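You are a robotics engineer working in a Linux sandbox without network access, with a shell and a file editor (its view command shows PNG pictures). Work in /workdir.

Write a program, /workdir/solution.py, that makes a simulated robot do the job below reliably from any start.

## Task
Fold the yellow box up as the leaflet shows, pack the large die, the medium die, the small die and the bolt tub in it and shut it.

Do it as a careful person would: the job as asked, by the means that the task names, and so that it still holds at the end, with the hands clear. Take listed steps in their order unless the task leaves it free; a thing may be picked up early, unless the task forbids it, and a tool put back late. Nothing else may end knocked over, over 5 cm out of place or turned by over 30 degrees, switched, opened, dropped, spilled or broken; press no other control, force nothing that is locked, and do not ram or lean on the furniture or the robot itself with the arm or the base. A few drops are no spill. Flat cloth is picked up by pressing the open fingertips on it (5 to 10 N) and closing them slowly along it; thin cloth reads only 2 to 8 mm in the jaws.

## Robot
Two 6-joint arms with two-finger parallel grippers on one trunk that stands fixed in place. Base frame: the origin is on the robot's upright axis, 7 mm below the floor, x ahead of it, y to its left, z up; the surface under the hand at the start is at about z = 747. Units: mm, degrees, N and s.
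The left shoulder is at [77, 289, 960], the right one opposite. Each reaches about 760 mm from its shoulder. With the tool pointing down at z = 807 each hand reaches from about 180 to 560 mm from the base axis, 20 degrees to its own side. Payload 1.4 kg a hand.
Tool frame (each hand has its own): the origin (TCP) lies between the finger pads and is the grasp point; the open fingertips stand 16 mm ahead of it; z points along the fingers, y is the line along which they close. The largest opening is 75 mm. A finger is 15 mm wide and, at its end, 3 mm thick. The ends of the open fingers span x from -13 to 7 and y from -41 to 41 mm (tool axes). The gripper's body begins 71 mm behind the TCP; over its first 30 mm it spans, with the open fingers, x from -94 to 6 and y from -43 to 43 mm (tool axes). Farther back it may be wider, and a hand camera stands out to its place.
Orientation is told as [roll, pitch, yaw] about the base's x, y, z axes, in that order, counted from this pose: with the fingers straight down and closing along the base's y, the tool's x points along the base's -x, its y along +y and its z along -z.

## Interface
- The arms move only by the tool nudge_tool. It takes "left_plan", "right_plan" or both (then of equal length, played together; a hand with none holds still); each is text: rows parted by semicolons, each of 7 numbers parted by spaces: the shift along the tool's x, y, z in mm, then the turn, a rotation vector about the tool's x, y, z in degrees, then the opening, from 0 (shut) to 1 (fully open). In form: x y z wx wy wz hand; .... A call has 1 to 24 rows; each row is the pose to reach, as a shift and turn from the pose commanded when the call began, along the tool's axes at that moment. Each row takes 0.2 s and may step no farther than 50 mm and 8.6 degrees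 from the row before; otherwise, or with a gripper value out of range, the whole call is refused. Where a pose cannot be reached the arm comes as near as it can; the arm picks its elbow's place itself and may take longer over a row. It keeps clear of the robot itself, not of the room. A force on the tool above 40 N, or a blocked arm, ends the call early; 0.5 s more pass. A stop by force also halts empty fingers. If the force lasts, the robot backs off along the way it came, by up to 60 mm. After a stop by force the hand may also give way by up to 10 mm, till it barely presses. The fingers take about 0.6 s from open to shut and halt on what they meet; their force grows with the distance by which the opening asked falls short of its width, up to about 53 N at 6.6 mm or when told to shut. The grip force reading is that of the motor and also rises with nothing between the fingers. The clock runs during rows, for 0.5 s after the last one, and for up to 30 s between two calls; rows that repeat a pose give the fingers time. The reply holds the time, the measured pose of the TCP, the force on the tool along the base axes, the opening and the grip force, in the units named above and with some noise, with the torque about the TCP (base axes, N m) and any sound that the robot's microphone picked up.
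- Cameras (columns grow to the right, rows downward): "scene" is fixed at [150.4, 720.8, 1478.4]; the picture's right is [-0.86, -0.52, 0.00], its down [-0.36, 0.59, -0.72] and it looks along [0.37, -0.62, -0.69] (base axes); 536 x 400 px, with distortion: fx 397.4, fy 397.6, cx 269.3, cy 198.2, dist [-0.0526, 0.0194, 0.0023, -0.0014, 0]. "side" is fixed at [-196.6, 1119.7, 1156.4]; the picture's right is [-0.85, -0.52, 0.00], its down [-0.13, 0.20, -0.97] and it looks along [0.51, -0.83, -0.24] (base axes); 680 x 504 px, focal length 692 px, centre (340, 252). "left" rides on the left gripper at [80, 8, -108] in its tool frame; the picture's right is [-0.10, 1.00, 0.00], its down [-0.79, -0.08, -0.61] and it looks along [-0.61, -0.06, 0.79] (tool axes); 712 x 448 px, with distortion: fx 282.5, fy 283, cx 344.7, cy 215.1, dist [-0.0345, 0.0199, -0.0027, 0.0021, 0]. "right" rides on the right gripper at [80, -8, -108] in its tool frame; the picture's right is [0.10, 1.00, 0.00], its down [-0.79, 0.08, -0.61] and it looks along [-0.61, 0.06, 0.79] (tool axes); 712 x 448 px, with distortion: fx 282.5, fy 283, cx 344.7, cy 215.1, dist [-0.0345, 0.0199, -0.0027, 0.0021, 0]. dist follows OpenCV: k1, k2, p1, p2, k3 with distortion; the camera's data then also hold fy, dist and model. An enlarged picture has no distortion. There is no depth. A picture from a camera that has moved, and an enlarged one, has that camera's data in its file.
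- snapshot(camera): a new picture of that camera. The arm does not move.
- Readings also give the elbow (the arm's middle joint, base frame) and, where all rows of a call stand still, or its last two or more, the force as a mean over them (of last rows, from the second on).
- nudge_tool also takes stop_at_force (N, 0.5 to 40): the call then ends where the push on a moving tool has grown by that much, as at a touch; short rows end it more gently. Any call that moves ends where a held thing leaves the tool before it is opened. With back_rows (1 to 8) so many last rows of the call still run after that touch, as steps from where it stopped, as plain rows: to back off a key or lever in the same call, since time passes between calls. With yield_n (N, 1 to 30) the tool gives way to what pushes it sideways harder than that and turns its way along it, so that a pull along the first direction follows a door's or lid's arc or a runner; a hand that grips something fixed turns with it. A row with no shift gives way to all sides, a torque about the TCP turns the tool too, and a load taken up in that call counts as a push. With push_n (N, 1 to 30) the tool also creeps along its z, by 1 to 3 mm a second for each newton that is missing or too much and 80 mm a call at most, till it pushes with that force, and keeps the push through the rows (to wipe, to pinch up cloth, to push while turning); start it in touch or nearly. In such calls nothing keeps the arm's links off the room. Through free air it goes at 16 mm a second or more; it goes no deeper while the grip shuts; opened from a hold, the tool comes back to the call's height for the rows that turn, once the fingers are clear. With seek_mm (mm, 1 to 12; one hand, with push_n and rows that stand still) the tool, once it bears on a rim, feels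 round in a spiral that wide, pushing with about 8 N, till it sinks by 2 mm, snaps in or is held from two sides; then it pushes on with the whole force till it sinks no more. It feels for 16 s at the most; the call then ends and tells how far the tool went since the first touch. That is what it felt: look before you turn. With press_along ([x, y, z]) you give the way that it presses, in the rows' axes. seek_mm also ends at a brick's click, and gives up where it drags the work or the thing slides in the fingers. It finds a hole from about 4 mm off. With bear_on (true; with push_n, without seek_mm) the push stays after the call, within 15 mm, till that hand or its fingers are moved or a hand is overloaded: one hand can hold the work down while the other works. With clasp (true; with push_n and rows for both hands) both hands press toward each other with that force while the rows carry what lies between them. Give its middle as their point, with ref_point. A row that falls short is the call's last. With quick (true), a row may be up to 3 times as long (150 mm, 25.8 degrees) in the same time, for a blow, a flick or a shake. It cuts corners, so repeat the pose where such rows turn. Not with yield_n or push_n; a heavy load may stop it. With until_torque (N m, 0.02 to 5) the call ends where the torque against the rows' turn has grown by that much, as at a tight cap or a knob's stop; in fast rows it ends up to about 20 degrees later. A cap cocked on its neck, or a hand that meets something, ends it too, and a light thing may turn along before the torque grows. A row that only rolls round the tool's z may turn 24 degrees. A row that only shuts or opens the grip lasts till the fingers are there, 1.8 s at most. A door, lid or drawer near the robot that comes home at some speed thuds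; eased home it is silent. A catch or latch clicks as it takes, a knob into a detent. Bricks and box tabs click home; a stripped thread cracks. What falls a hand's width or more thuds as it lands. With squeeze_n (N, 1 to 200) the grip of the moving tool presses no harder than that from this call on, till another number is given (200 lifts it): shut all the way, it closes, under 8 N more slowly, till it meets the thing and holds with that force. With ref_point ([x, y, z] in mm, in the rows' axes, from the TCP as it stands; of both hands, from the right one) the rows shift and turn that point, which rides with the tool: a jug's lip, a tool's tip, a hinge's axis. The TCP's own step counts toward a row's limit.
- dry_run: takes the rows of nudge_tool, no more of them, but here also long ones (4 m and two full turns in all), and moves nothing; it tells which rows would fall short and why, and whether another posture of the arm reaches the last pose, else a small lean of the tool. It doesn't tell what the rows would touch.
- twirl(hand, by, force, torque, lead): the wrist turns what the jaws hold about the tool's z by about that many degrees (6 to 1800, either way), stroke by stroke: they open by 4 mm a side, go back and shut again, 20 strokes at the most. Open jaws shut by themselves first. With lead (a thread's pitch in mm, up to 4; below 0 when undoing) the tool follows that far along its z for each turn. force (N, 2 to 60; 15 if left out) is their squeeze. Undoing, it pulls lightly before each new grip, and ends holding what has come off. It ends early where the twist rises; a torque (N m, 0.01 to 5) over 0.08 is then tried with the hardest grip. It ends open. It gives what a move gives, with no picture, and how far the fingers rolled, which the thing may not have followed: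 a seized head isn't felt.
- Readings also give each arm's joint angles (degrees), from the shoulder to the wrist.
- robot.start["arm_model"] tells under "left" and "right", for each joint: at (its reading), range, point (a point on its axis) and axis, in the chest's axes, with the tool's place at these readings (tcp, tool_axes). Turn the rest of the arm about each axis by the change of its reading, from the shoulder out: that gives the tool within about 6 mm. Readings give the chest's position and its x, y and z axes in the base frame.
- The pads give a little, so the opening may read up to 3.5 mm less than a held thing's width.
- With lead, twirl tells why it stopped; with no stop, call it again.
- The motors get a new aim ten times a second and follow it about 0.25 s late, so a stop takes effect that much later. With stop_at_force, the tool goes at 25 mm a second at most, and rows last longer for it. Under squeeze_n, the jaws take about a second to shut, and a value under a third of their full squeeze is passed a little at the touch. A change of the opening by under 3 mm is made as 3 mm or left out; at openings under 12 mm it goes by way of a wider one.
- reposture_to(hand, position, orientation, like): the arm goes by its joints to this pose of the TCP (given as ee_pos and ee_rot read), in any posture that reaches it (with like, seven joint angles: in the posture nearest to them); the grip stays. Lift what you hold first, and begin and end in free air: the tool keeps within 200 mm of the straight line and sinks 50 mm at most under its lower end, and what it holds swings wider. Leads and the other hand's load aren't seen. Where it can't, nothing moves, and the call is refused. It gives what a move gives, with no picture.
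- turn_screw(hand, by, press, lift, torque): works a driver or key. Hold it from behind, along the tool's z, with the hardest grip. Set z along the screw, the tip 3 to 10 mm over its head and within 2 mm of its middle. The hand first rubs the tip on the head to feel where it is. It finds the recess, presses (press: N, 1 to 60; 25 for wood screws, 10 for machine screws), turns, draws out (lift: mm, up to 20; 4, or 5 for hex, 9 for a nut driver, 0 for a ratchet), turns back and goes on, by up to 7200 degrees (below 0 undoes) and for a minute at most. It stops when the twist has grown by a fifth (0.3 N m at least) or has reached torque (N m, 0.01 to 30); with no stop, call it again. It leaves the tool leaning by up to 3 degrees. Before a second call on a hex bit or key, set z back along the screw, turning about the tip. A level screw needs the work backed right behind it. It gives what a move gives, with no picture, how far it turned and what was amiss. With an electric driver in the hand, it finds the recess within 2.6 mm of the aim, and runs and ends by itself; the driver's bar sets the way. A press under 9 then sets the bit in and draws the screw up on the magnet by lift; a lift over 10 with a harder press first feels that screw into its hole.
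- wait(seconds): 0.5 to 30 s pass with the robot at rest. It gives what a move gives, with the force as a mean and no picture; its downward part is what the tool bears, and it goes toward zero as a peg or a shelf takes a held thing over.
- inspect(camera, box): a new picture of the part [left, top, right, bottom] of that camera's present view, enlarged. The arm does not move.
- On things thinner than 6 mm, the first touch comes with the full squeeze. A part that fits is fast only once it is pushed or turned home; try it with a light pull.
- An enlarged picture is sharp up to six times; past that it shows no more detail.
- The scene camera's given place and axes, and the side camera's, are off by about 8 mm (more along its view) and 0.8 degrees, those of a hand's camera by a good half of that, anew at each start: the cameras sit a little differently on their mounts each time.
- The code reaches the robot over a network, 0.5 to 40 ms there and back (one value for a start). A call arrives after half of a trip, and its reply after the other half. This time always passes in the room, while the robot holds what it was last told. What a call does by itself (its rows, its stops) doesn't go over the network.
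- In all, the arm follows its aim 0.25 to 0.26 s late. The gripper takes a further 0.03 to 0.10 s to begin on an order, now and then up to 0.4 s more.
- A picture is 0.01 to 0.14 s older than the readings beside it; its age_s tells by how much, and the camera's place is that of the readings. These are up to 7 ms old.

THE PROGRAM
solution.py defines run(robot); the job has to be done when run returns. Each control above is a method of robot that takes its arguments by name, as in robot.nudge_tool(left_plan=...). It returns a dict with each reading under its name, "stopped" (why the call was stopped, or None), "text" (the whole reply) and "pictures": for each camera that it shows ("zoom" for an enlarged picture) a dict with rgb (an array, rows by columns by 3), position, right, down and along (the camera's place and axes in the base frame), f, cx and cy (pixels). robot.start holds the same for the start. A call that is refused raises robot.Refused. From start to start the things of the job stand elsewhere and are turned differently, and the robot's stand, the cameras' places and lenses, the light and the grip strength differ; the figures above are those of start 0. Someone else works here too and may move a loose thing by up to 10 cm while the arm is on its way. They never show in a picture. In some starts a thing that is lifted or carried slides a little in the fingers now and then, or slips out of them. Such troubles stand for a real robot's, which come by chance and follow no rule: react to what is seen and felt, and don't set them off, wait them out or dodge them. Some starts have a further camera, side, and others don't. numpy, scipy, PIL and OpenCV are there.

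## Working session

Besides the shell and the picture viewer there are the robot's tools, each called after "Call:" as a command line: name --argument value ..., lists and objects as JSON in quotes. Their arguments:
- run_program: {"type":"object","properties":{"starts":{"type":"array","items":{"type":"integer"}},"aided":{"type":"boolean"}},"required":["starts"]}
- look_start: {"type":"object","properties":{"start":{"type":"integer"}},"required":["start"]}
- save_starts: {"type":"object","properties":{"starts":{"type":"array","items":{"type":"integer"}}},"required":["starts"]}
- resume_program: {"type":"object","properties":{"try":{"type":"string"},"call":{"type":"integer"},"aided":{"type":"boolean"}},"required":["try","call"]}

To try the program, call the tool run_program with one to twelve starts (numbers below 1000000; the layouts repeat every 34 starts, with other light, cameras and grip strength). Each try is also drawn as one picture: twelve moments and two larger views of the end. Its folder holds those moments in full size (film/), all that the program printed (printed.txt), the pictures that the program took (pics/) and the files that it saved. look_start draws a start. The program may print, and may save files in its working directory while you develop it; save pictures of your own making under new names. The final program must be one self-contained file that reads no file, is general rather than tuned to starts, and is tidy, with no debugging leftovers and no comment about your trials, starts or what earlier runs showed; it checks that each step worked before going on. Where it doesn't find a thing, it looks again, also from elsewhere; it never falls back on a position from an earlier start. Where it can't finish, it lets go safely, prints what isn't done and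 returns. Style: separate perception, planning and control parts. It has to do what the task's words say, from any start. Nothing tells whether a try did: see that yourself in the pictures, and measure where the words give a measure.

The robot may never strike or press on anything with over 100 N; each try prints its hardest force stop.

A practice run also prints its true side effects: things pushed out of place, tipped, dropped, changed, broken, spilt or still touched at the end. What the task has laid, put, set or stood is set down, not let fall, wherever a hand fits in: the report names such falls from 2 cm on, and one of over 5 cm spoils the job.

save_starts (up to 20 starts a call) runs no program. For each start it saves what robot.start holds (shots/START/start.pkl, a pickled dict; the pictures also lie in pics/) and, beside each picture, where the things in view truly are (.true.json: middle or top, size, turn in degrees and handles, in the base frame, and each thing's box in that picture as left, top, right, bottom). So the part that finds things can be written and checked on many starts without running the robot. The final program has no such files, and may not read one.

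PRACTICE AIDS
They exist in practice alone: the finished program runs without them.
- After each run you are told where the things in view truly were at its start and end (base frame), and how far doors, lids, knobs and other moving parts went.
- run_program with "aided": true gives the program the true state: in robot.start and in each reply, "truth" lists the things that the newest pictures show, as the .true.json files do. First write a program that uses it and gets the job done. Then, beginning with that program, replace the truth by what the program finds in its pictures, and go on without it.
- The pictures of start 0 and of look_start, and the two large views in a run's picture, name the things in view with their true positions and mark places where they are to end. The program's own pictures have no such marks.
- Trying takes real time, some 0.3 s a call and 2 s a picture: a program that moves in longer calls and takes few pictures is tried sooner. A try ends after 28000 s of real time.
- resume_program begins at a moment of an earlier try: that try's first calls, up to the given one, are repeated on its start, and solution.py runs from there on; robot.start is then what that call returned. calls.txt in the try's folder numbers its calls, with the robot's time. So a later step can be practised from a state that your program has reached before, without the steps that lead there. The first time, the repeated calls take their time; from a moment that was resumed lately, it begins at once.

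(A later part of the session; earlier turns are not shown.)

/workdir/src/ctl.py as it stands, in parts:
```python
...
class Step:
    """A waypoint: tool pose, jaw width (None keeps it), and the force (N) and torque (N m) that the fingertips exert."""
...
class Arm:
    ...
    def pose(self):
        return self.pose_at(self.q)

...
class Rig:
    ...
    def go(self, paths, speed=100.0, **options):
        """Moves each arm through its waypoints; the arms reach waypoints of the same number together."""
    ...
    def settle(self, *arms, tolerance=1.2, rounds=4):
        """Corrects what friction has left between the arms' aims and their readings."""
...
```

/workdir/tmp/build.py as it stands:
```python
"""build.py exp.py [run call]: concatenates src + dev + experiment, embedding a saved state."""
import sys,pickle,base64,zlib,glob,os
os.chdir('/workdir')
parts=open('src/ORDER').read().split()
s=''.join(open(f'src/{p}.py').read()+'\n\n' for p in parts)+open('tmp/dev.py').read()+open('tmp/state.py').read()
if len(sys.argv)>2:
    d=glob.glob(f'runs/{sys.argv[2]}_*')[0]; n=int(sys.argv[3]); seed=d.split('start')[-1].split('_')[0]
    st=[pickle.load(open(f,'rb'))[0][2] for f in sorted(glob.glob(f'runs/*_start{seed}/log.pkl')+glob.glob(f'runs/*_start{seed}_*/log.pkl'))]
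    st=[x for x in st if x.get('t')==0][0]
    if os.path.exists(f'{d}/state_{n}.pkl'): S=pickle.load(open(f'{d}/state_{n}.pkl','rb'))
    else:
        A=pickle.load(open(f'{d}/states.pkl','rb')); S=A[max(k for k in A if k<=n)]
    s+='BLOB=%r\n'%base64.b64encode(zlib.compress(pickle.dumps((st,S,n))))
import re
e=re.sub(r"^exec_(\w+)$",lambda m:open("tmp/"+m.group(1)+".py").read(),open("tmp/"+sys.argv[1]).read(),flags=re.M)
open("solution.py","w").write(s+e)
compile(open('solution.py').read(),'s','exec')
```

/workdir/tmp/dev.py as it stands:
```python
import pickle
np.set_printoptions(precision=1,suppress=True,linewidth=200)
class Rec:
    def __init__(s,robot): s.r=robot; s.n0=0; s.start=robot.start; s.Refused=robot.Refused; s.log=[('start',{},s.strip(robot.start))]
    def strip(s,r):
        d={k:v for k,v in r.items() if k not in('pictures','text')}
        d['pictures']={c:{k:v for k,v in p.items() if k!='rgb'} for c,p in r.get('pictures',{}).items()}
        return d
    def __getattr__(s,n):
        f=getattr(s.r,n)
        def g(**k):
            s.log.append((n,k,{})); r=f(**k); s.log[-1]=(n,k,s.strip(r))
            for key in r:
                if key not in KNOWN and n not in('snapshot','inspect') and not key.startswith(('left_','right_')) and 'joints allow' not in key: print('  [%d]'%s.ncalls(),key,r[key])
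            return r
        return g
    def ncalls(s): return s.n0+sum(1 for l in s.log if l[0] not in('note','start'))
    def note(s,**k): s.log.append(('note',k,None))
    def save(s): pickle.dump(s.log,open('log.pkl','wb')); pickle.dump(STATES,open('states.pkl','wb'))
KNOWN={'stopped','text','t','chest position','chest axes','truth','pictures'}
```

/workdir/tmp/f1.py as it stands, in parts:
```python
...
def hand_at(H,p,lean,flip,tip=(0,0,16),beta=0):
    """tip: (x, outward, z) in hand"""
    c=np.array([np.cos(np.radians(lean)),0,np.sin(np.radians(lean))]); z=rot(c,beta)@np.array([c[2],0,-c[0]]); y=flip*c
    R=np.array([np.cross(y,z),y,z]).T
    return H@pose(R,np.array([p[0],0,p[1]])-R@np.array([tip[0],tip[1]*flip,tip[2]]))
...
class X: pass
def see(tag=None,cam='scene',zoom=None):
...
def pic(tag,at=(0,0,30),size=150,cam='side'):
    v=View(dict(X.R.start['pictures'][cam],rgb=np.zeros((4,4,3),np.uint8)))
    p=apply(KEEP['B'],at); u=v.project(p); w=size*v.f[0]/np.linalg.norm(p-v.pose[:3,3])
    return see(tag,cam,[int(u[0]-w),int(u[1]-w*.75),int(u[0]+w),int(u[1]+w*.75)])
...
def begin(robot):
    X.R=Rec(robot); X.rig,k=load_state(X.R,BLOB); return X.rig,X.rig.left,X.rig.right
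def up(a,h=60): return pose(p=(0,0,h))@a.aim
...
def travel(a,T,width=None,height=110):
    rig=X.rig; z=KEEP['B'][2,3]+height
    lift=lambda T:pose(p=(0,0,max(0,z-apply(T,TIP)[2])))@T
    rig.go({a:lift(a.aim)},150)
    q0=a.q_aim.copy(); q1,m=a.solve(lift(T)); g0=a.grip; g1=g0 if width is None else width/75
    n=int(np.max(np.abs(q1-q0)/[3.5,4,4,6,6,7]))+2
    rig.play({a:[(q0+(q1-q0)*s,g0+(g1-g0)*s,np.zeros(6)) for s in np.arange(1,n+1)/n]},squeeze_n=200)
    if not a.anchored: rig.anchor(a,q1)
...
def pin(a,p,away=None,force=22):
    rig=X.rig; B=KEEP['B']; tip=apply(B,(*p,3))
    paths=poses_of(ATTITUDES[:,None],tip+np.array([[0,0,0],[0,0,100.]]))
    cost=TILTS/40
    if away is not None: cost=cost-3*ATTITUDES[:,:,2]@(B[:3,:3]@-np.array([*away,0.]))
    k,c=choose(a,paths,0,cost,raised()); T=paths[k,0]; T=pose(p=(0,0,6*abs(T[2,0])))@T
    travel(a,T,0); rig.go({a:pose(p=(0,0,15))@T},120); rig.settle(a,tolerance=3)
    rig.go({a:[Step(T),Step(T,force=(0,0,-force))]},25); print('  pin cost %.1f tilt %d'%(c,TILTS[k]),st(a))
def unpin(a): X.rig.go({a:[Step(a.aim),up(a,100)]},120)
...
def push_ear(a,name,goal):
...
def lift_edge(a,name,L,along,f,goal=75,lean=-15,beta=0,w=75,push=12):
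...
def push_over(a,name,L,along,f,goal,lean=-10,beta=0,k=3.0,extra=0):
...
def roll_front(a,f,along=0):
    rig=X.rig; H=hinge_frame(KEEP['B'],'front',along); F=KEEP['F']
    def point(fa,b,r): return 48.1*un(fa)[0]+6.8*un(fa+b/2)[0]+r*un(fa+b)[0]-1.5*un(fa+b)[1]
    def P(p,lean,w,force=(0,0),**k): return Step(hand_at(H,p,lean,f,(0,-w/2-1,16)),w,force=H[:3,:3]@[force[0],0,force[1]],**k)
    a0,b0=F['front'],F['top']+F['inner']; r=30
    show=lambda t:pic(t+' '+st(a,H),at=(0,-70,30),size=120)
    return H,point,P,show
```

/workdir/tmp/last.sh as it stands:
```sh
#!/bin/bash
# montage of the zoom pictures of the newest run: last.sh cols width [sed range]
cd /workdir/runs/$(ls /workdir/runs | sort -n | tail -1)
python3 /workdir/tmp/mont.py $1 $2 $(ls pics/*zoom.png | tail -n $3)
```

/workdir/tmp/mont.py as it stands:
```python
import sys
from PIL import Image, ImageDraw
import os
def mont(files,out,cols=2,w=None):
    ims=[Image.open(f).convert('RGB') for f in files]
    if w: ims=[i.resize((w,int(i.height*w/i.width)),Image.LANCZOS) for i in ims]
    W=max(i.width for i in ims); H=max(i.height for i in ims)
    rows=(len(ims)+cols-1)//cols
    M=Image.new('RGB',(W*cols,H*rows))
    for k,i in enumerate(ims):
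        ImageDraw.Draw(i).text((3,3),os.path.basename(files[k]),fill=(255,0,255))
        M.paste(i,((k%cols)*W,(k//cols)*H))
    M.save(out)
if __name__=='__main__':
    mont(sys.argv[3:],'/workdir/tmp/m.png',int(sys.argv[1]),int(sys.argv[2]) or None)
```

View /workdir/start0/pics/000_scene.png

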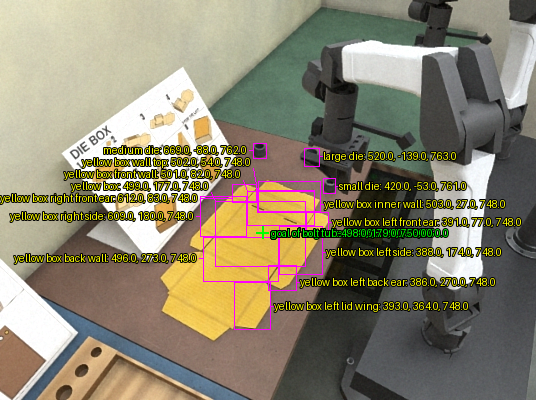

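View /workdir/tmp/leaf.png

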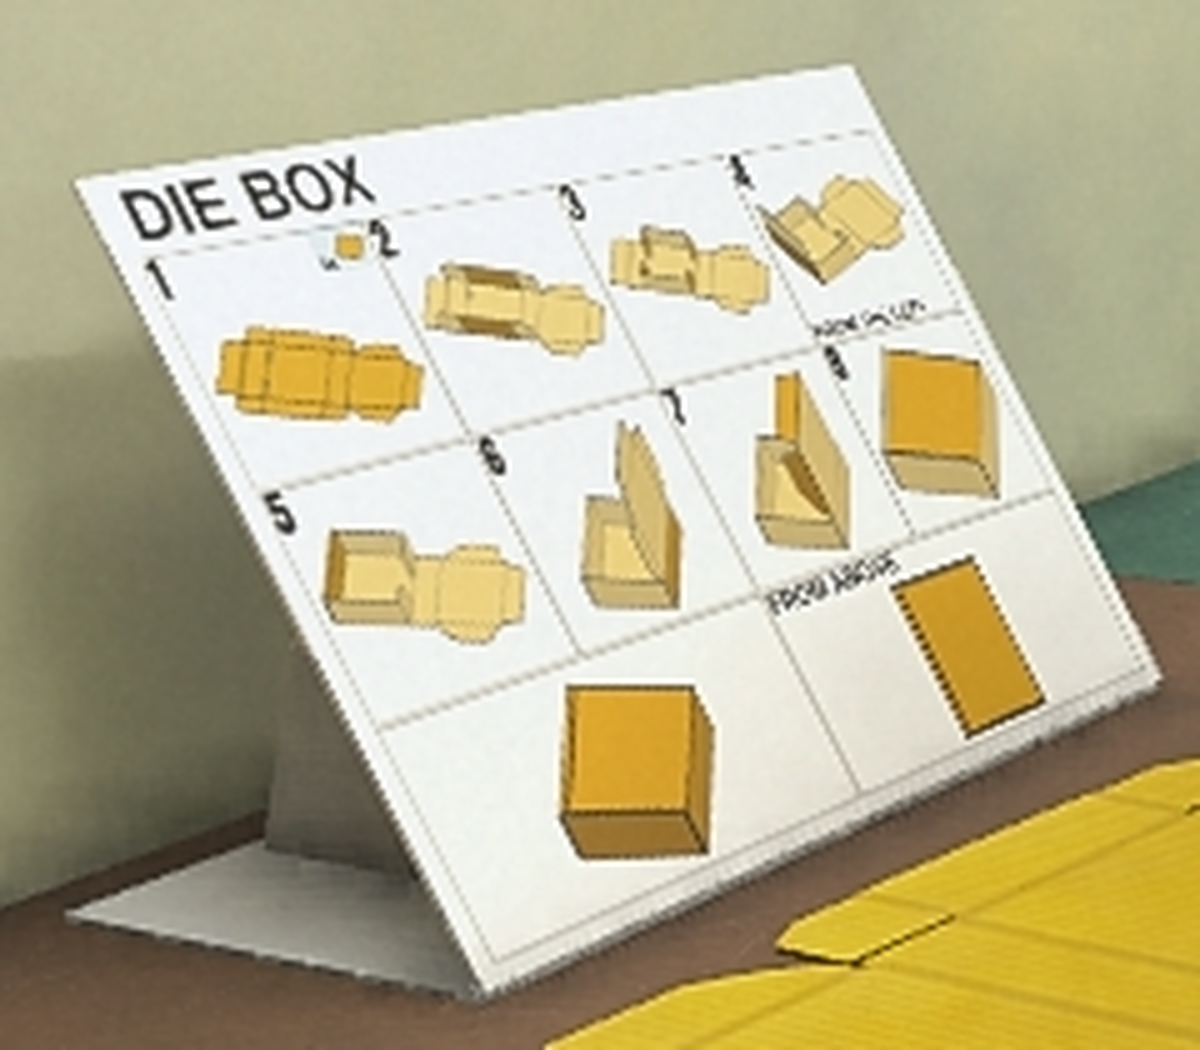

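```bash
cd /workdir && cat > tmp/e15.py <<'EOF'
exec_f1
def run(robot):
    rig,L,Rr=begin(robot)
    try:
        B,F=see('start'); LS=48.2
        push_over(L,'far_side',LS,30,1,160,lean=0,extra=12)
        push_ear(L,'near_back_ear',140); push_ear(L,'far_back_ear',140)
        unpin(Rr); travel(Rr,pose(p=(0,-100,0))@Rr.aim)
        pin(L,(0,110),away=(0,1))
        push_ear(Rr,'near_front_ear',140); push_ear(Rr,'far_front_ear',140)
        lift_edge(Rr,'top',53.1,0,-1,goal=80)
        pic('end',size=200)
    finally: X.R.save()
EOF
python3 tmp/build.py e15.py 053 139
```

```text
(no output)
```

Call:
resume_program --try "053" --call 139 --aided true

```text
refused: try: one of 042_start10, 043_start10, 044_start10, 045_start10, 046_start10, 047_start10, 048_start10, 049_start10, 050_start10, 051_start10, 052_start10, 053_start10
```

Call:
resume_program --try "053_start10" --call 139 --aided true

```text
start 10: the program ran to its end; ended at 307 s after 58 calls; force stops 0; side effects: die box back is still touched; die box lid is still touched; picture: runs/054_start10/film.png
truly, at the start (base frame, mm): yellow box middle [433.0, 79.0, 733.0], turned 8.0 degrees; large die middle [606.0, -165.0, 748.0], turned -45.0 degrees; yellow box inside top [433.0, 81.0, 734.0], turned 8.0 degrees; medium die middle [403.0, -212.0, 746.0], turned 47.0 degrees; small die middle [490.0, -215.0, 745.0], turned 85.0 degrees; bolt tub middle [366.0, -135.0, 747.0], turned 47.0 degrees; yellow box left side middle [324.0, 64.0, 733.0], turned to 0.0 degrees (shut 90.0, open 0.0); yellow box left front ear middle [337.0, -32.0, 733.0], turned to -0.0 degrees (shut 90.0, open 0.0); yellow box left back ear middle [311.0, 159.0, 733.0], turned to 0.0 degrees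 (shut 90.0, open 0.0); yellow box front wall middle [446.0, -15.0, 733.0], turned to -0.0 degrees (shut 90.0, open 0.0); yellow box wall top middle [450.0, -43.0, 733.0], turned to -0.0 degrees (shut 90.0, open 0.0); yellow box back wall middle [420.0, 174.0, 733.0], turned to -0.0 degrees (shut 90.0, open 0.0); yellow box inner wall middle [454.0, -69.0, 733.0], turned to 0.0 degrees (shut 90.0, open 0.0); yellow box left lid wing middle [309.0, 253.0, 733.0], turned to 0.0 degrees (shut 90.0, open 0.0); yellow box lid middle [408.0, 264.0, 733.0], turned to -0.0 degrees (shut 90.0, open 0.0); yellow box right side middle [543.0, 94.0, 733.0], turned to 0.0 degrees (shut 90.0, open 0.0)
truly, at the end (base frame, mm): yellow box middle [396.0, 108.0, 733.0], turned 12.0 degrees; large die middle [606.0, -165.0, 748.0], turned -45.0 degrees; yellow box inside top [396.0, 110.0, 734.0], turned 12.0 degrees; medium die middle [403.0, -212.0, 746.0], turned 47.0 degrees; small die middle [490.0, -215.0, 745.0], turned 85.0 degrees; bolt tub middle [366.0, -135.0, 747.0], turned 47.0 degrees; yellow box back wall middle [376.0, 202.0, 733.0], turned to -0.1 degrees (shut 90.0, open 0.0); yellow box lid middle [356.0, 290.0, 733.0], turned to 0.0 degrees (shut 90.0, open 0.0); yellow box right back ear middle [443.0, 199.0, 760.0], turned to 68.3 degrees (shut 90.0, open 0.0); yellow box inner wall middle [428.0, -38.0, 734.0], turned to 1.2 degrees (shut 90.0, open 0.0); yellow box wall top middle [422.0, -12.0, 733.0], turned to 1.1 degrees (shut 90.0, open 0.0); yellow box front wall middle [416.0, 15.0, 733.0], turned to 0.4 degrees (shut 90.0, open 0.0); yellow box left back ear middle [288.0, 182.0, 756.0], turned to 2.3 degrees (shut 90.0, open 0.0); yellow box right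 front ear middle [475.0, 44.0, 760.0], turned to 66.2 degrees (shut 90.0, open 0.0); yellow box left front ear middle [330.0, -6.0, 757.0], turned to 4.3 degrees (shut 90.0, open 0.0); yellow box right lid wing middle [453.0, 315.0, 733.0], turned to 0.3 degrees (shut 90.0, open 0.0)
truly, parts that move: yellow box left side turns from 90 (shut) to 0 (open) degrees: 0 at the start, 0 to 151.3 on the way, 87 at the end; yellow box left front ear turns from 90 (shut) to 0 (open) degrees: -0 at the start, -42.1 to 19.3 on the way, 4.3 at the end; yellow box left back ear turns from 90 (shut) to 0 (open) degrees: 0 at the start, -42 to 15.1 on the way, 2.3 at the end; yellow box front wall turns from 90 (shut) to 0 (open) degrees: -0 at the start, -6.7 to 1.4 on the way, 0.4 at the end; yellow box wall top turns from 90 (shut) to 0 (open) degrees: -0 at the start, -0.1 to 7.9 on the way, 1.1 at the end; yellow box back wall turns from 90 (shut) to 0 (open) degrees: -0 at the start, -5.5 to 2.6 on the way, -0.1 at the end; yellow box inner wall turns from 90 (shut) to 0 (open) degrees: 0 at the start, -0.1 to 8.6 on the way, 1.2 at the end; yellow box left lid wing turns from 90 (shut) to 0 (open) degrees: 0 at the start, 0 to 0.1 on the way, 0.1 at the end
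start #140 box 387 103 yaw 12.0 tilt 0 nfe=-34 nbe=-34 ns=87 fs=77 fbe=-5 ffe=-5
  folded l tip [-28.9   3.4   8.9] dev [ 1.2  3.4 -4.6] op 0.0 ff 39 F [10.4 -0.1 26.7] #145 box 387 103 yaw 12.0 tilt 0 nfe=-34 nbe=-34 ns=87 fs=149 fbe=-36 ffe=-36
  done #148 box 387 103 yaw 12.0 tilt 0 nfe=-34 nbe=-34 ns=87 fs=87 fbe=-33 ffe=-33
  ear cost 0.9 tilt 0 dig 11
  pushed l tip [-84.3  83.6  35.7] dev [-27.5  41.2   2.4] op 0.0 ff 38 F [-3.9  9.5  6.1] #155 box 388 103 yaw 11.6 tilt 1 back=-6 nfe=-34 nbe=15 ns=114 fs=87 fbe=-33 ffe=-33
  done #157 box 388 103 yaw 11.8 tilt 0 nfe=-34 nbe=2 ns=87 fs=87 fbe=-33 ffe=-33
  ear cost 0.3 tilt 0 dig 3
  pushed l tip [54.6 48.7 31.9] dev [-3.1  7.4 -1. ] op 0.0 ff 39 F [-5.   3.6  0.2] #163 box 388 103 yaw 11.8 tilt 0 nfe=-34 nbe=2 ns=87 fs=90 fbe=134 ffe=-33
  done #165 box 388 103 yaw 11.8 tilt 0 nfe=-34 nbe=2 ns=87 fs=85 fbe=68 ffe=-33
  pin cost -0.9 tilt 40 l tip [  0.8 113.2   3.6] dev [ 0.8  3.2 -3.1] op 0.0 ff 39 F [-4.3 -4.5 34.1]
  ear cost 0.9 tilt 0 dig 10
  pushed r tip [-75.9 -80.7  35.1] dev [-25.1 -33.5   1.6] op 0.0 ff 43 F [-4.6 -5.6  1.5] #179 box 388 103 yaw 11.6 tilt 2 inner=3 top=2 front=-7 nfe=19 nbe=2 ns=112 fs=85 fbe=68 ffe=-33
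  done #181 box 388 103 yaw 11.6 tilt 0 nfe=4 nbe=2 ns=87 fs=85 fbe=68 ffe=-33
  ear cost 1.5 tilt 20 dig 9
  pushed r tip [ 57.3 -47.6  31.6] dev [-2.8 -7.3 -2.3] op 0.0 ff 43 F [-7.4 -6.   0. ] #186 box 388 103 yaw 11.9 tilt 0 nfe=4 nbe=2 ns=87 fs=83 fbe=68 ffe=130
  done #188 box 388 103 yaw 11.9 tilt 0 nfe=4 nbe=2 ns=87 fs=82 fbe=68 ffe=66
  lifted r tip [ 3.7 -0.5 49.7] dev [ 29.3  -0.5 -12. ] op 75.1 ff 0 F [11.4 -6.8  1.5] #194 box 388 104 yaw 11.8 tilt 7 lid=4 inner=9 top=8 back=3 nfe=5 nbe=2 ns=87 fs=82 fbe=68 ffe=66
  done #196 box 388 103 yaw 11.7 tilt 0 nfe=4 nbe=2 ns=87 fs=82 fbe=68 ffe=66
end #197 box 388 103 yaw 11.7 tilt 0 nfe=4 nbe=2 ns=87 fs=82 fbe=68 ffe=66
```

```bash
cd /workdir && cat > tmp/e16.py <<'EOF'
exec_f1
def run(robot):
    rig,L,a=begin(robot)
    try:
        B,F=see('start'); f=-1
        H,point,Pin,show=roll_front(a,f,-8)
        def P(p,lean,w,force=(0,0),**k): return Step(hand_at(H,p,lean,f,(0,w/2,16)),w,force=H[:3,:3]@[force[0],0,force[1]],**k)
        ln=-50
        rig.go({a:[up(a,30),P((85,110),-30,0),P((85,60),ln,0),P((62,25),ln,0)]},90); rig.settle(a,tolerance=2); show('ready')
        rig.go({a:[P((35,28),ln,0,(-2,1)),P((20,36),ln,0,(-4,1)),P((5,38),ln,0,(-7,0))]},50); show('up')
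        rig.go({a:[P((1.5,38),ln,25,(-8,0)),P((1.5,38),ln,52,(-9,0))]},50); show('open')
        rig.go({a:[P((1.5,38),-25,48,(-9,-2))]},50); show('-25')
        rig.go({a:[P((1.5,35),-5,44,(-7,-5))]},50); show('-5')
    finally: X.R.save()
EOF
python3 tmp/build.py e16.py 050 257
```

```text
(no output)
```

Call:
resume_program --try "050_start10" --call 257 --aided true

```text
start 10: the program ran to its end; ended at 395 s after 13 calls; force stops 0; side effects: die box is still touched; die box inner is still touched; picture: runs/055_start10/film.png
truly, at the start (base frame, mm): yellow box middle [433.0, 79.0, 733.0], turned 8.0 degrees; large die middle [606.0, -165.0, 748.0], turned -45.0 degrees; yellow box inside top [433.0, 81.0, 734.0], turned 8.0 degrees; medium die middle [403.0, -212.0, 746.0], turned 47.0 degrees; small die middle [490.0, -215.0, 745.0], turned 85.0 degrees; bolt tub middle [366.0, -135.0, 747.0], turned 47.0 degrees; yellow box left side middle [324.0, 64.0, 733.0], turned to 0.0 degrees (shut 90.0, open 0.0); yellow box left front ear middle [337.0, -32.0, 733.0], turned to -0.0 degrees (shut 90.0, open 0.0); yellow box left back ear middle [311.0, 159.0, 733.0], turned to 0.0 degrees (shut 90.0, open 0.0); yellow box front wall middle [446.0, -15.0, 733.0], turned to -0.0 degrees (shut 90.0, open 0.0); yellow box wall top middle [450.0, -43.0, 733.0], turned to -0.0 degrees (shut 90.0, open 0.0); yellow box back wall middle [420.0, 174.0, 733.0], turned to -0.0 degrees (shut 90.0, open 0.0); yellow box inner wall middle [454.0, -69.0, 733.0], turned to 0.0 degrees (shut 90.0, open 0.0); yellow box left lid wing middle [309.0, 253.0, 733.0], turned to 0.0 degrees (shut 90.0, open 0.0); yellow box lid middle [408.0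, 264.0, 733.0], turned to -0.0 degrees (shut 90.0, open 0.0); yellow box right side middle [543.0, 94.0, 733.0], turned to 0.0 degrees (shut 90.0, open 0.0)
truly, at the end (base frame, mm): yellow box middle [339.0, 102.0, 733.0], turned 6.0 degrees; large die middle [606.0, -165.0, 748.0], turned -45.0 degrees; yellow box inside top [339.0, 104.0, 734.0], turned 6.0 degrees; medium die middle [403.0, -212.0, 746.0], turned 47.0 degrees; small die middle [490.0, -215.0, 745.0], turned 85.0 degrees; bolt tub middle [366.0, -135.0, 747.0], turned 47.0 degrees; yellow box inner wall middle [343.0, 68.0, 789.0], turned to 27.2 degrees (shut 90.0, open 0.0); yellow box wall top middle [346.0, 43.0, 782.0], turned to 39.9 degrees (shut 90.0, open 0.0); yellow box front wall middle [346.0, 35.0, 756.0], turned to 100.7 degrees (shut 90.0, open 0.0); yellow box back wall middle [329.0, 197.0, 733.0], turned to 0.0 degrees (shut 90.0, open 0.0); yellow box left front ear middle [271.0, 46.0, 762.0], turned to 132.2 degrees (shut 90.0, open 0.0); yellow box left back ear middle [261.0, 172.0, 763.0], turned to 68.4 degrees (shut 90.0, open 0.0); yellow box right back ear middle [402.0, 189.0, 763.0], turned to 65.3 degrees (shut 90.0, open 0.0); yellow box right front ear middle [418.0, 62.0, 762.0], turned to 133.0 degrees (shut 90.0, open 0.0); yellow box left side middle [246.0, 92.0, 756.0], turned to 71.5 degrees (shut 90.0, open 0.0); yellow box right side middle [433.0, 112.0, 756.0], turned to 70.9 degrees (shut 90.0, open 0.0)
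truly, parts that move: yellow box left side turns from 90 (shut) to 0 (open) degrees: 0 at the start, 0 to 71.5 on the way, 71.5 at the end; yellow box left front ear turns from 90 (shut) to 0 (open) degrees: -0 at the start, -0 to 132.2 on the way, 132.2 at the end; yellow box left back ear turns from 90 (shut) to 0 (open) degrees: 0 at the start, 0 to 68.4 on the way, 68.4 at the end; yellow box front wall turns from 90 (shut) to 0 (open) degrees: -0 at the start, -0 to 100.7 on the way, 100.7 at the end; yellow box wall top turns from 90 (shut) to 0 (open) degrees: -0 at the start, -0 to 39.9 on the way, 39.9 at the end; yellow box back wall turns from 90 (shut) to 0 (open) degrees: -0 at the start, -0 to -0 on the way, 0 at the end; yellow box inner wall turns from 90 (shut) to 0 (open) degrees: 0 at the start, 0 to 27.2 on the way, 27.2 at the end; yellow box left lid wing turns from 90 (shut) to 0 (open) degrees: 0 at the start, 0 to 0 on the way, 0 at the end
start #258 box 331 98 yaw 5.6 tilt 0 inner=14 top=28 front=36 nfe=66 nbe=68 ns=66 fs=65 fbe=65 ffe=64
ready r tip [61.3 -0.3 24.2] dev [-0.7 -0.4 -0.8] op 0.0 ff 44 F [-0.2  3.4 -2.1] #262 box 331 98 yaw 5.6 tilt 0 inner=14 top=28 front=36 nfe=66 nbe=68 ns=66 fs=65 fbe=65 ffe=64
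up r tip [-0.6 -1.3 40.7] dev [-5.6 -1.3  2.8] op 0.0 ff 43 F [ 6.3 -3.3  2.8] #264 box 331 98 yaw 5.6 tilt 0 inner=14 top=25 front=92 nfe=102 nbe=68 ns=65 fs=64 fbe=65 ffe=102
open r tip [-22.6  -1.5  58.9] dev [-7.3 -1.5  1. ] op 52.2 ff 2 F [ 5.1  0.2 -3.3] #266 box 331 98 yaw 5.6 tilt 0 inner=16 top=29 front=97 nfe=113 nbe=68 ns=68 fs=68 fbe=65 ffe=113
-25 r tip [-31.2  -1.5  57.1] dev [-10.9  -1.5   8.9] op 49.2 ff 1 F [10.2 -5.9  4.4] #268 box 331 98 yaw 5.6 tilt 0 inner=24 top=37 front=99 nfe=124 nbe=68 ns=70 fs=69 fbe=65 ffe=124
-5 r tip [-33.   -1.2  56.5] dev [-12.6  -1.2  19.6] op 42.5 ff 0 F [10.  -4.4 10.7] #270 box 331 98 yaw 5.6 tilt 0 inner=27 top=40 front=101 nfe=132 nbe=68 ns=72 fs=71 fbe=65 ffe=133
```

```bash
cd /workdir && tmp/last.sh 3 400 6
```

```text
(no output)
```

View /workdir/tmp/m.png

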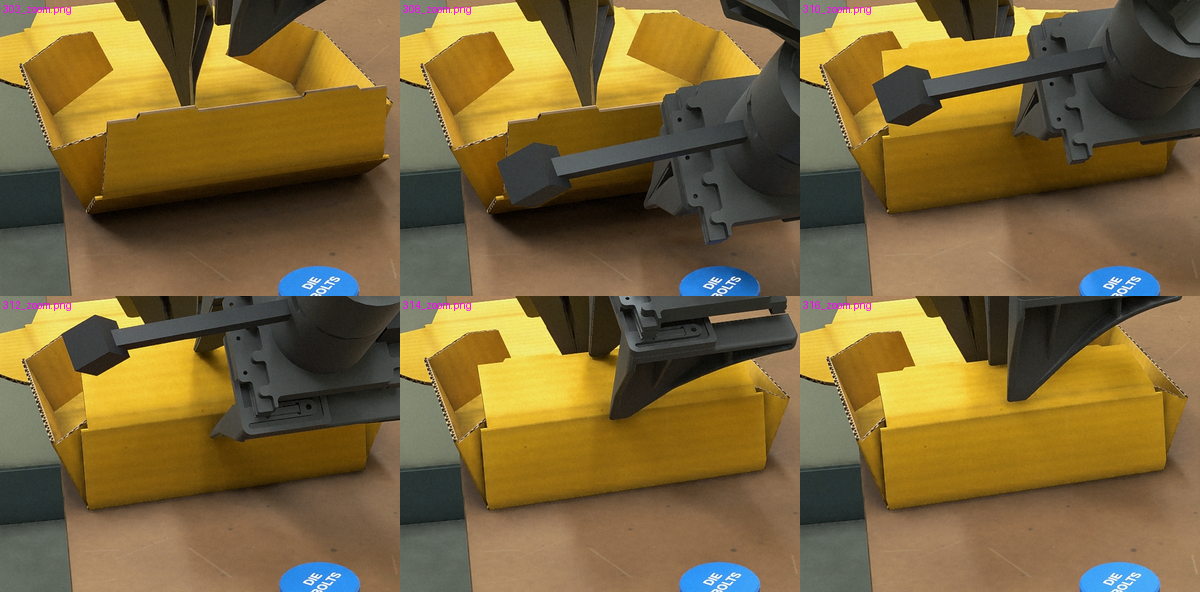

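```bash
cd /workdir && cat > tmp/e16.py <<'EOF'
exec_f1
def run(robot):
    rig,L,a=begin(robot)
    try:
        B,F=see('start'); f=-1
        H,point,P,show=roll_front(a,f,-8)
        for z,fz in ((50,12),(48,17),(46,22),(40,22)):
            rig.go({a:[P((-42,z),-10,52,(-2,-fz))]},40); show('%d'%fz)
            if KEEP['F']['top']+KEEP['F']['inner']>115: break
    finally: X.R.save()
EOF
python3 tmp/build.py e16.py 055 269
```

```text
(no output)
```

Call:
resume_program --try "055_start10" --call 269 --aided true

```text
start 10: the program ran to its end; ended at 400 s after 9 calls; force stops 0; side effects: die box is still touched; die box inner is still touched; picture: runs/056_start10/film.png
truly, at the start (base frame, mm): yellow box middle [433.0, 79.0, 733.0], turned 8.0 degrees; large die middle [606.0, -165.0, 748.0], turned -45.0 degrees; yellow box inside top [433.0, 81.0, 734.0], turned 8.0 degrees; medium die middle [403.0, -212.0, 746.0], turned 47.0 degrees; small die middle [490.0, -215.0, 745.0], turned 85.0 degrees; bolt tub middle [366.0, -135.0, 747.0], turned 47.0 degrees; yellow box left side middle [324.0, 64.0, 733.0], turned to 0.0 degrees (shut 90.0, open 0.0); yellow box left front ear middle [337.0, -32.0, 733.0], turned to -0.0 degrees (shut 90.0, open 0.0); yellow box left back ear middle [311.0, 159.0, 733.0], turned to 0.0 degrees (shut 90.0, open 0.0); yellow box front wall middle [446.0, -15.0, 733.0], turned to -0.0 degrees (shut 90.0, open 0.0); yellow box wall top middle [450.0, -43.0, 733.0], turned to -0.0 degrees (shut 90.0, open 0.0); yellow box back wall middle [420.0, 174.0, 733.0], turned to -0.0 degrees (shut 90.0, open 0.0); yellow box inner wall middle [454.0, -69.0, 733.0], turned to 0.0 degrees (shut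 90.0, open 0.0); yellow box left lid wing middle [309.0, 253.0, 733.0], turned to 0.0 degrees (shut 90.0, open 0.0); yellow box lid middle [408.0, 264.0, 733.0], turned to -0.0 degrees (shut 90.0, open 0.0); yellow box right side middle [543.0, 94.0, 733.0], turned to 0.0 degrees (shut 90.0, open 0.0)
truly, at the end (base frame, mm): yellow box middle [339.0, 102.0, 733.0], turned 6.0 degrees; large die middle [606.0, -165.0, 748.0], turned -45.0 degrees; yellow box inside top [339.0, 104.0, 734.0], turned 6.0 degrees; medium die middle [403.0, -212.0, 746.0], turned 47.0 degrees; small die middle [490.0, -215.0, 745.0], turned 85.0 degrees; bolt tub middle [366.0, -135.0, 747.0], turned 47.0 degrees; yellow box inner wall middle [343.0, 68.0, 786.0], turned to 32.6 degrees (shut 90.0, open 0.0); yellow box wall top middle [346.0, 42.0, 782.0], turned to 41.3 degrees (shut 90.0, open 0.0); yellow box front wall middle [346.0, 35.0, 756.0], turned to 100.4 degrees (shut 90.0, open 0.0); yellow box back wall middle [329.0, 197.0, 733.0], turned to 0.0 degrees (shut 90.0, open 0.0); yellow box left front ear middle [270.0, 48.0, 761.0], turned to 137.9 degrees (shut 90.0, open 0.0); yellow box left back ear middle [262.0, 173.0, 763.0], turned to 68.4 degrees (shut 90.0, open 0.0); yellow box right back ear middle [400.0, 189.0, 763.0], turned to 65.3 degrees (shut 90.0, open 0.0); yellow box right front ear middle [419.0, 64.0, 761.0], turned to 138.8 degrees (shut 90.0, open 0.0); yellow box left side middle [247.0, 92.0, 756.0], turned to 74.1 degrees (shut 90.0, open 0.0); yellow box right side middle [432.0, 112.0, 756.0], turned to 73.7 degrees (shut 90.0, open 0.0)
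truly, parts that move: yellow box left side turns from 90 (shut) to 0 (open) degrees: 0 at the start, 0 to 74.1 on the way, 74.1 at the end; yellow box left front ear turns from 90 (shut) to 0 (open) degrees: -0 at the start, -0 to 137.9 on the way, 137.9 at the end; yellow box left back ear turns from 90 (shut) to 0 (open) degrees: 0 at the start, 0 to 68.4 on the way, 68.4 at the end; yellow box front wall turns from 90 (shut) to 0 (open) degrees: -0 at the start, -0 to 100.7 on the way, 100.4 at the end; yellow box wall top turns from 90 (shut) to 0 (open) degrees: -0 at the start, -0 to 41.3 on the way, 41.3 at the end; yellow box back wall turns from 90 (shut) to 0 (open) degrees: -0 at the start, -0 to -0 on the way, 0 at the end; yellow box inner wall turns from 90 (shut) to 0 (open) degrees: 0 at the start, 0 to 32.6 on the way, 32.6 at the end; yellow box left lid wing turns from 90 (shut) to 0 (open) degrees: 0 at the start, 0 to 0 on the way, 0 at the end
start #270 box 331 98 yaw 5.6 tilt 0 inner=27 top=40 front=101 nfe=132 nbe=68 ns=72 fs=71 fbe=65 ffe=133
12 r tip [-26.1  -0.6  52.2] dev [-10.7  -0.6   6.9] op 51.4 ff 0 F [-2.5  3.4 12.6] #272 box 331 98 yaw 5.6 tilt 0 inner=28 top=41 front=100 nfe=134 nbe=68 ns=72 fs=71 fbe=65 ffe=135
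17 r tip [-26.6  -2.1  48.4] dev [-11.2  -2.1   5.1] op 51.8 ff 1 F [-0.3  0.7 18.6] #274 box 331 98 yaw 5.6 tilt 0 inner=30 top=41 front=100 nfe=135 nbe=68 ns=73 fs=72 fbe=65 ffe=136
22 r tip [-25.9  -5.3  43.7] dev [-10.5  -5.3   2.4] op 51.8 ff 2 F [ 2.3  0.7 26.2] #276 box 331 98 yaw 5.6 tilt 0 inner=32 top=41 front=100 nfe=137 nbe=68 ns=74 fs=73 fbe=65 ffe=138
22 r tip [-25.9  -5.3  41.8] dev [-10.5  -5.3   6.5] op 51.8 ff 2 F [ 2.5  1.7 26.3] #278 box 331 98 yaw 5.6 tilt 0 inner=33 top=41 front=100 nfe=138 nbe=68 ns=74 fs=74 fbe=65 ffe=139
```

```bash
cd /workdir && tmp/last.sh 4 360 4
```

```text
(no output)
```

View /workdir/tmp/m.png

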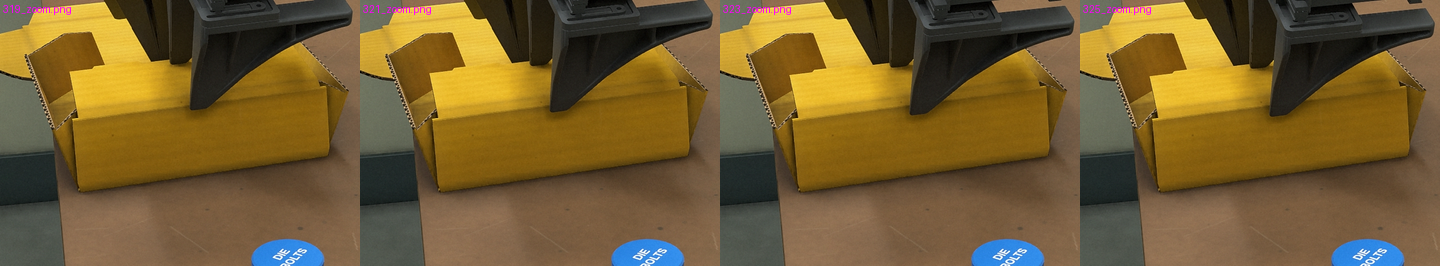

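```bash
cd /workdir && cat > tmp/e16.py <<'EOF'
exec_f1
def run(robot):
    rig,L,a=begin(robot)
    try:
        B,F=see('start'); f=-1
        H,point,Pin,show=roll_front(a,f,-8)
        def P(p,lean,w,force=(0,0),**k): return Step(hand_at(H,p,lean,f,(0,w/2,16)),w,force=H[:3,:3]@[force[0],0,force[1]],**k)
        ln=-50
        rig.go({a:[P((35,28),ln,0,(-2,1)),P((20,36),ln,0,(-3,1)),P((9,38),ln,0,(-4,0))]},50); show('up')
        rig.go({a:[P((9,38),ln,25,(-4,0)),P((9,38),ln,52,(-4,0))]},50); show('open')
        rig.go({a:[P((9,38),-25,52,(-3,-4))]},50); show('-25')
        rig.go({a:[P((9,38),-15,52,(-2,-10))]},50); show('-15')
        rig.go({a:[P((9,35),-10,50,(-2,-15))]},50); show('-10')
        rig.go({a:[P((7,30),-5,46,(-2,-15))]},50); show('-5')
    finally: X.R.save()
EOF
python3 tmp/build.py e16.py 055 261
```

```text
(no output)
```

Call:
resume_program --try "055_start10" --call 261 --aided true

```text
start 10: the program ran to its end; ended at 396 s after 13 calls; force stops 0; side effects: die box is still touched; die box inner is still touched; picture: runs/057_start10/film.png
truly, at the start (base frame, mm): yellow box middle [433.0, 79.0, 733.0], turned 8.0 degrees; large die middle [606.0, -165.0, 748.0], turned -45.0 degrees; yellow box inside top [433.0, 81.0, 734.0], turned 8.0 degrees; medium die middle [403.0, -212.0, 746.0], turned 47.0 degrees; small die middle [490.0, -215.0, 745.0], turned 85.0 degrees; bolt tub middle [366.0, -135.0, 747.0], turned 47.0 degrees; yellow box left side middle [324.0, 64.0, 733.0], turned to 0.0 degrees (shut 90.0, open 0.0); yellow box left front ear middle [337.0, -32.0, 733.0], turned to -0.0 degrees (shut 90.0, open 0.0); yellow box left back ear middle [311.0, 159.0, 733.0], turned to 0.0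 degrees (shut 90.0, open 0.0); yellow box front wall middle [446.0, -15.0, 733.0], turned to -0.0 degrees (shut 90.0, open 0.0); yellow box wall top middle [450.0, -43.0, 733.0], turned to -0.0 degrees (shut 90.0, open 0.0); yellow box back wall middle [420.0, 174.0, 733.0], turned to -0.0 degrees (shut 90.0, open 0.0); yellow box inner wall middle [454.0, -69.0, 733.0], turned to 0.0 degrees (shut 90.0, open 0.0); yellow box left lid wing middle [309.0, 253.0, 733.0], turned to 0.0 degrees (shut 90.0, open 0.0); yellow box lid middle [408.0, 264.0, 733.0], turned to -0.0 degrees (shut 90.0, open 0.0); yellow box right side middle [543.0, 94.0, 733.0], turned to 0.0 degrees (shut 90.0, open 0.0)
truly, at the end (base frame, mm): yellow box middle [339.0, 102.0, 733.0], turned 6.0 degrees; large die middle [606.0, -165.0, 748.0], turned -45.0 degrees; yellow box inside top [339.0, 104.0, 734.0], turned 6.0 degrees; medium die middle [403.0, -212.0, 746.0], turned 47.0 degrees; small die middle [490.0, -215.0, 745.0], turned 85.0 degrees; bolt tub middle [366.0, -135.0, 747.0], turned 47.0 degrees; yellow box inner wall middle [343.0, 65.0, 788.0], turned to 33.3 degrees (shut 90.0, open 0.0); yellow box wall top middle [346.0, 39.0, 783.0], turned to 42.5 degrees (shut 90.0, open 0.0); yellow box front wall middle [347.0, 34.0, 757.0], turned to 96.7 degrees (shut 90.0, open 0.0); yellow box back wall middle [329.0, 197.0, 733.0], turned to 0.0 degrees (shut 90.0, open 0.0); yellow box left front ear middle [277.0, 43.0, 762.0], turned to 124.1 degrees (shut 90.0, open 0.0); yellow box left back ear middle [264.0, 173.0, 762.0], turned to 68.4 degrees (shut 90.0, open 0.0); yellow box right back ear middle [399.0, 188.0, 762.0], turned to 65.3 degrees (shut 90.0, open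 0.0); yellow box right front ear middle [413.0, 58.0, 762.0], turned to 124.9 degrees (shut 90.0, open 0.0); yellow box right side middle [431.0, 112.0, 756.0], turned to 76.5 degrees (shut 90.0, open 0.0); yellow box left side middle [248.0, 92.0, 756.0], turned to 76.7 degrees (shut 90.0, open 0.0)
truly, parts that move: yellow box left side turns from 90 (shut) to 0 (open) degrees: 0 at the start, 0 to 76.7 on the way, 76.7 at the end; yellow box left front ear turns from 90 (shut) to 0 (open) degrees: -0 at the start, -0 to 124.1 on the way, 124.1 at the end; yellow box left back ear turns from 90 (shut) to 0 (open) degrees: 0 at the start, 0 to 68.4 on the way, 68.4 at the end; yellow box front wall turns from 90 (shut) to 0 (open) degrees: -0 at the start, -0 to 97.1 on the way, 96.7 at the end; yellow box wall top turns from 90 (shut) to 0 (open) degrees: -0 at the start, -0 to 42.5 on the way, 42.5 at the end; yellow box back wall turns from 90 (shut) to 0 (open) degrees: -0 at the start, -0 to -0 on the way, 0 at the end; yellow box inner wall turns from 90 (shut) to 0 (open) degrees: 0 at the start, 0 to 33.3 on the way, 33.3 at the end; yellow box left lid wing turns from 90 (shut) to 0 (open) degrees: 0 at the start, 0 to 0 on the way, 0 at the end
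start #262 box 331 98 yaw 5.6 tilt 0 inner=14 top=28 front=36 nfe=66 nbe=68 ns=66 fs=65 fbe=65 ffe=64
up r tip [ 7.4 -0.4 41.4] dev [-1.6 -0.4  3.4] op 0.0 ff 42 F [ 4.2 -2.6  1.1] #264 box 331 98 yaw 5.6 tilt 0 inner=14 top=28 front=81 nfe=88 nbe=68 ns=65 fs=64 fbe=65 ffe=88
open r tip [-11.2   0.3  57.4] dev [-3.5  0.3 -0.5] op 52.2 ff 0 F [ 1.1 -1.3 -3.1] #266 box 331 98 yaw 5.6 tilt 0 inner=18 top=33 front=90 nfe=102 nbe=68 ns=68 fs=67 fbe=65 ffe=103
-25 r tip [-18.9  -0.2  52. ] dev [-4.3 -0.2  3. ] op 52.2 ff 1 F [ 5.2 -4.4  5.8] #268 box 331 98 yaw 5.6 tilt 0 inner=24 top=40 front=97 nfe=118 nbe=68 ns=73 fs=73 fbe=65 ffe=119
-15 r tip [-18.7  -0.9  50.3] dev [-2.6 -0.9  5.6] op 52.2 ff 0 F [ 6.4 -2.8 12.3] #270 box 331 98 yaw 5.6 tilt 0 inner=30 top=41 front=97 nfe=121 nbe=68 ns=75 fs=74 fbe=65 ffe=122
-10 r tip [-20.4  -1.7  49.2] dev [-4.7 -1.7  9.9] op 49.2 ff 0 F [ 6.8 -2.5 20.2] #272 box 331 98 yaw 5.6 tilt 0 inner=32 top=41 front=97 nfe=123 nbe=68 ns=76 fs=76 fbe=65 ffe=124
-5 r tip [-21.8  -1.3  49.9] dev [-5.8 -1.3 17.9] op 46.2 ff 0 F [ 6.1 -1.8 23. ] #274 box 331 98 yaw 5.6 tilt 0 inner=33 top=42 front=97 nfe=124 nbe=68 ns=77 fs=76 fbe=65 ffe=125
```

```bash
cd /workdir && tmp/last.sh 3 400 6
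```

```text
(no output)
```

View /workdir/tmp/m.png

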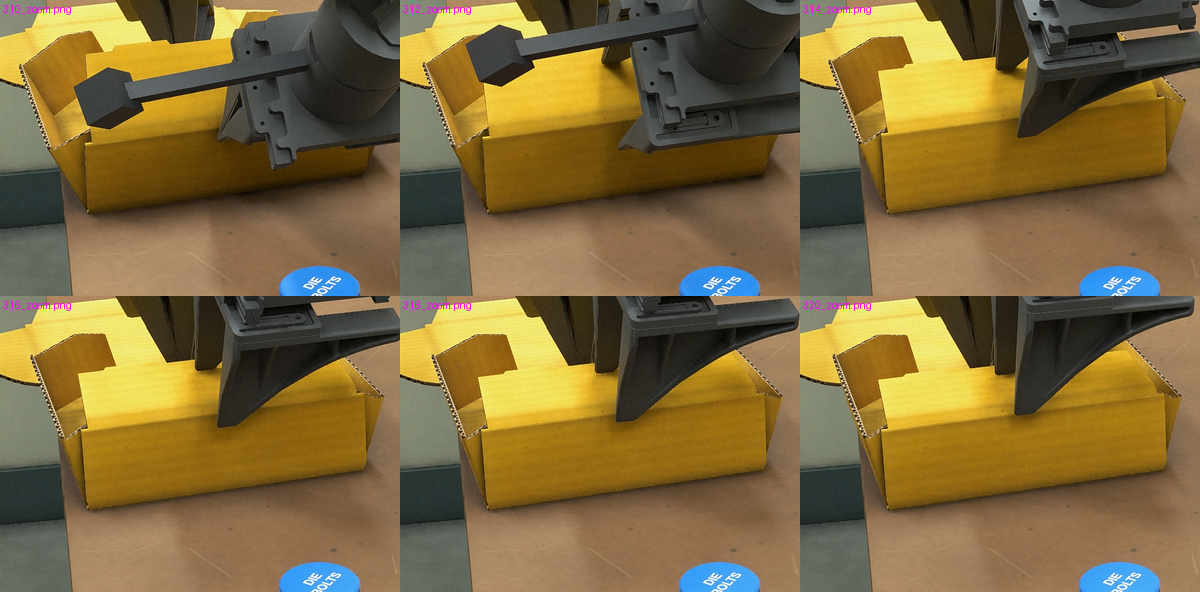

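```bash
cd /workdir && cat > tmp/e16.py <<'EOF'
exec_f1
def run(robot):
    rig,L,a=begin(robot)
    try:
        B,F=see('start'); f=-1
        H,point,Pin,show=roll_front(a,f,-8)
        def P(p,lean,w,force=(0,0),**k): return Step(hand_at(H,p,lean,f,(0,w/2,16)),w,force=H[:3,:3]@[force[0],0,force[1]],**k)
        rig.go({a:[P((16,38),-15,52,(0,-10))]},30); show('back')
        rig.go({a:[P((16,35),-15,52,(0,-15))]},30); show('down')
        rig.go({a:[P((16,30),-10,50,(0,-15))]},30); show('down')
    finally: X.R.save()
EOF
python3 tmp/build.py e16.py 057 269
```

```text
(no output)
```

Call:
resume_program --try "057_start10" --call 269 --aided true

```text
start 10: the program ran to its end; ended at 398 s after 7 calls; force stops 0; side effects: die box is still touched; die box inner is still touched; picture: runs/058_start10/film.png
truly, at the start (base frame, mm): yellow box middle [433.0, 79.0, 733.0], turned 8.0 degrees; large die middle [606.0, -165.0, 748.0], turned -45.0 degrees; yellow box inside top [433.0, 81.0, 734.0], turned 8.0 degrees; medium die middle [403.0, -212.0, 746.0], turned 47.0 degrees; small die middle [490.0, -215.0, 745.0], turned 85.0 degrees; bolt tub middle [366.0, -135.0, 747.0], turned 47.0 degrees; yellow box left side middle [324.0, 64.0, 733.0], turned to 0.0 degrees (shut 90.0, open 0.0); yellow box left front ear middle [337.0, -32.0, 733.0], turned to -0.0 degrees (shut 90.0, open 0.0); yellow box left back ear middle [311.0, 159.0, 733.0], turned to 0.0 degrees (shut 90.0, open 0.0); yellow box front wall middle [446.0, -15.0, 733.0], turned to -0.0 degrees (shut 90.0, open 0.0); yellow box wall top middle [450.0, -43.0, 733.0], turned to -0.0 degrees (shut 90.0, open 0.0); yellow box back wall middle [420.0, 174.0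, 733.0], turned to -0.0 degrees (shut 90.0, open 0.0); yellow box inner wall middle [454.0, -69.0, 733.0], turned to 0.0 degrees (shut 90.0, open 0.0); yellow box left lid wing middle [309.0, 253.0, 733.0], turned to 0.0 degrees (shut 90.0, open 0.0); yellow box lid middle [408.0, 264.0, 733.0], turned to -0.0 degrees (shut 90.0, open 0.0); yellow box right side middle [543.0, 94.0, 733.0], turned to 0.0 degrees (shut 90.0, open 0.0)
truly, at the end (base frame, mm): yellow box middle [339.0, 102.0, 733.0], turned 6.0 degrees; large die middle [606.0, -165.0, 748.0], turned -45.0 degrees; yellow box inside top [339.0, 104.0, 734.0], turned 6.0 degrees; medium die middle [403.0, -212.0, 746.0], turned 47.0 degrees; small die middle [490.0, -215.0, 745.0], turned 85.0 degrees; bolt tub middle [366.0, -135.0, 747.0], turned 47.0 degrees; yellow box wall top middle [346.0, 39.0, 783.0], turned to 43.7 degrees (shut 90.0, open 0.0); yellow box inner wall middle [343.0, 65.0, 788.0], turned to 32.8 degrees (shut 90.0, open 0.0); yellow box front wall middle [347.0, 34.0, 757.0], turned to 96.5 degrees (shut 90.0, open 0.0); yellow box back wall middle [329.0, 197.0, 733.0], turned to 0.0 degrees (shut 90.0, open 0.0); yellow box left front ear middle [277.0, 43.0, 762.0], turned to 124.4 degrees (shut 90.0, open 0.0); yellow box left back ear middle [264.0, 173.0, 762.0], turned to 68.4 degrees (shut 90.0, open 0.0); yellow box right front ear middle [413.0, 58.0, 762.0], turned to 125.1 degrees (shut 90.0, open 0.0); yellow box right back ear middle [399.0, 188.0, 762.0], turned to 65.3 degrees (shut 90.0, open 0.0); yellow box right side middle [431.0, 112.0, 756.0], turned to 76.8 degrees (shut 90.0, open 0.0); yellow box left side middle [248.0, 92.0, 756.0], turned to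 77.0 degrees (shut 90.0, open 0.0)
truly, parts that move: yellow box left side turns from 90 (shut) to 0 (open) degrees: 0 at the start, 0 to 77 on the way, 77 at the end; yellow box left front ear turns from 90 (shut) to 0 (open) degrees: -0 at the start, -0 to 124.4 on the way, 124.4 at the end; yellow box left back ear turns from 90 (shut) to 0 (open) degrees: 0 at the start, 0 to 68.4 on the way, 68.4 at the end; yellow box front wall turns from 90 (shut) to 0 (open) degrees: -0 at the start, -0 to 97.1 on the way, 96.5 at the end; yellow box wall top turns from 90 (shut) to 0 (open) degrees: -0 at the start, -0 to 43.7 on the way, 43.7 at the end; yellow box back wall turns from 90 (shut) to 0 (open) degrees: -0 at the start, -0 to -0 on the way, 0 at the end; yellow box inner wall turns from 90 (shut) to 0 (open) degrees: 0 at the start, 0 to 32.8 on the way, 32.8 at the end; yellow box left lid wing turns from 90 (shut) to 0 (open) degrees: 0 at the start, 0 to 0 on the way, 0 at the end
start #270 box 331 98 yaw 5.6 tilt 0 inner=30 top=41 front=97 nfe=121 nbe=68 ns=75 fs=74 fbe=65 ffe=122
back r tip [-15.8   1.9  50.6] dev [-6.7  1.9  5.9] op 52.5 ff 1 F [-3.8  3.7 11.2] #272 box 331 98 yaw 5.6 tilt 0 inner=30 top=42 front=97 nfe=122 nbe=68 ns=75 fs=75 fbe=65 ffe=123
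down r tip [-16.3  -0.   45.8] dev [-7.2 -0.   4.1] op 52.5 ff 2 F [ 0.2 -0.9 19.5] #274 box 331 98 yaw 5.6 tilt 0 inner=32 top=43 front=97 nfe=123 nbe=68 ns=76 fs=76 fbe=65 ffe=124
down r tip [-19.   -2.   46.6] dev [-10.4  -2.   12.3] op 50.0 ff 2 F [ 4.5 -2.4 20.9] #276 box 331 98 yaw 5.6 tilt 0 inner=33 top=44 front=96 nfe=124 nbe=68 ns=77 fs=77 fbe=65 ffe=125
```

```bash
cd /workdir && tmp/last.sh 3 400 3
```

```text
(no output)
```

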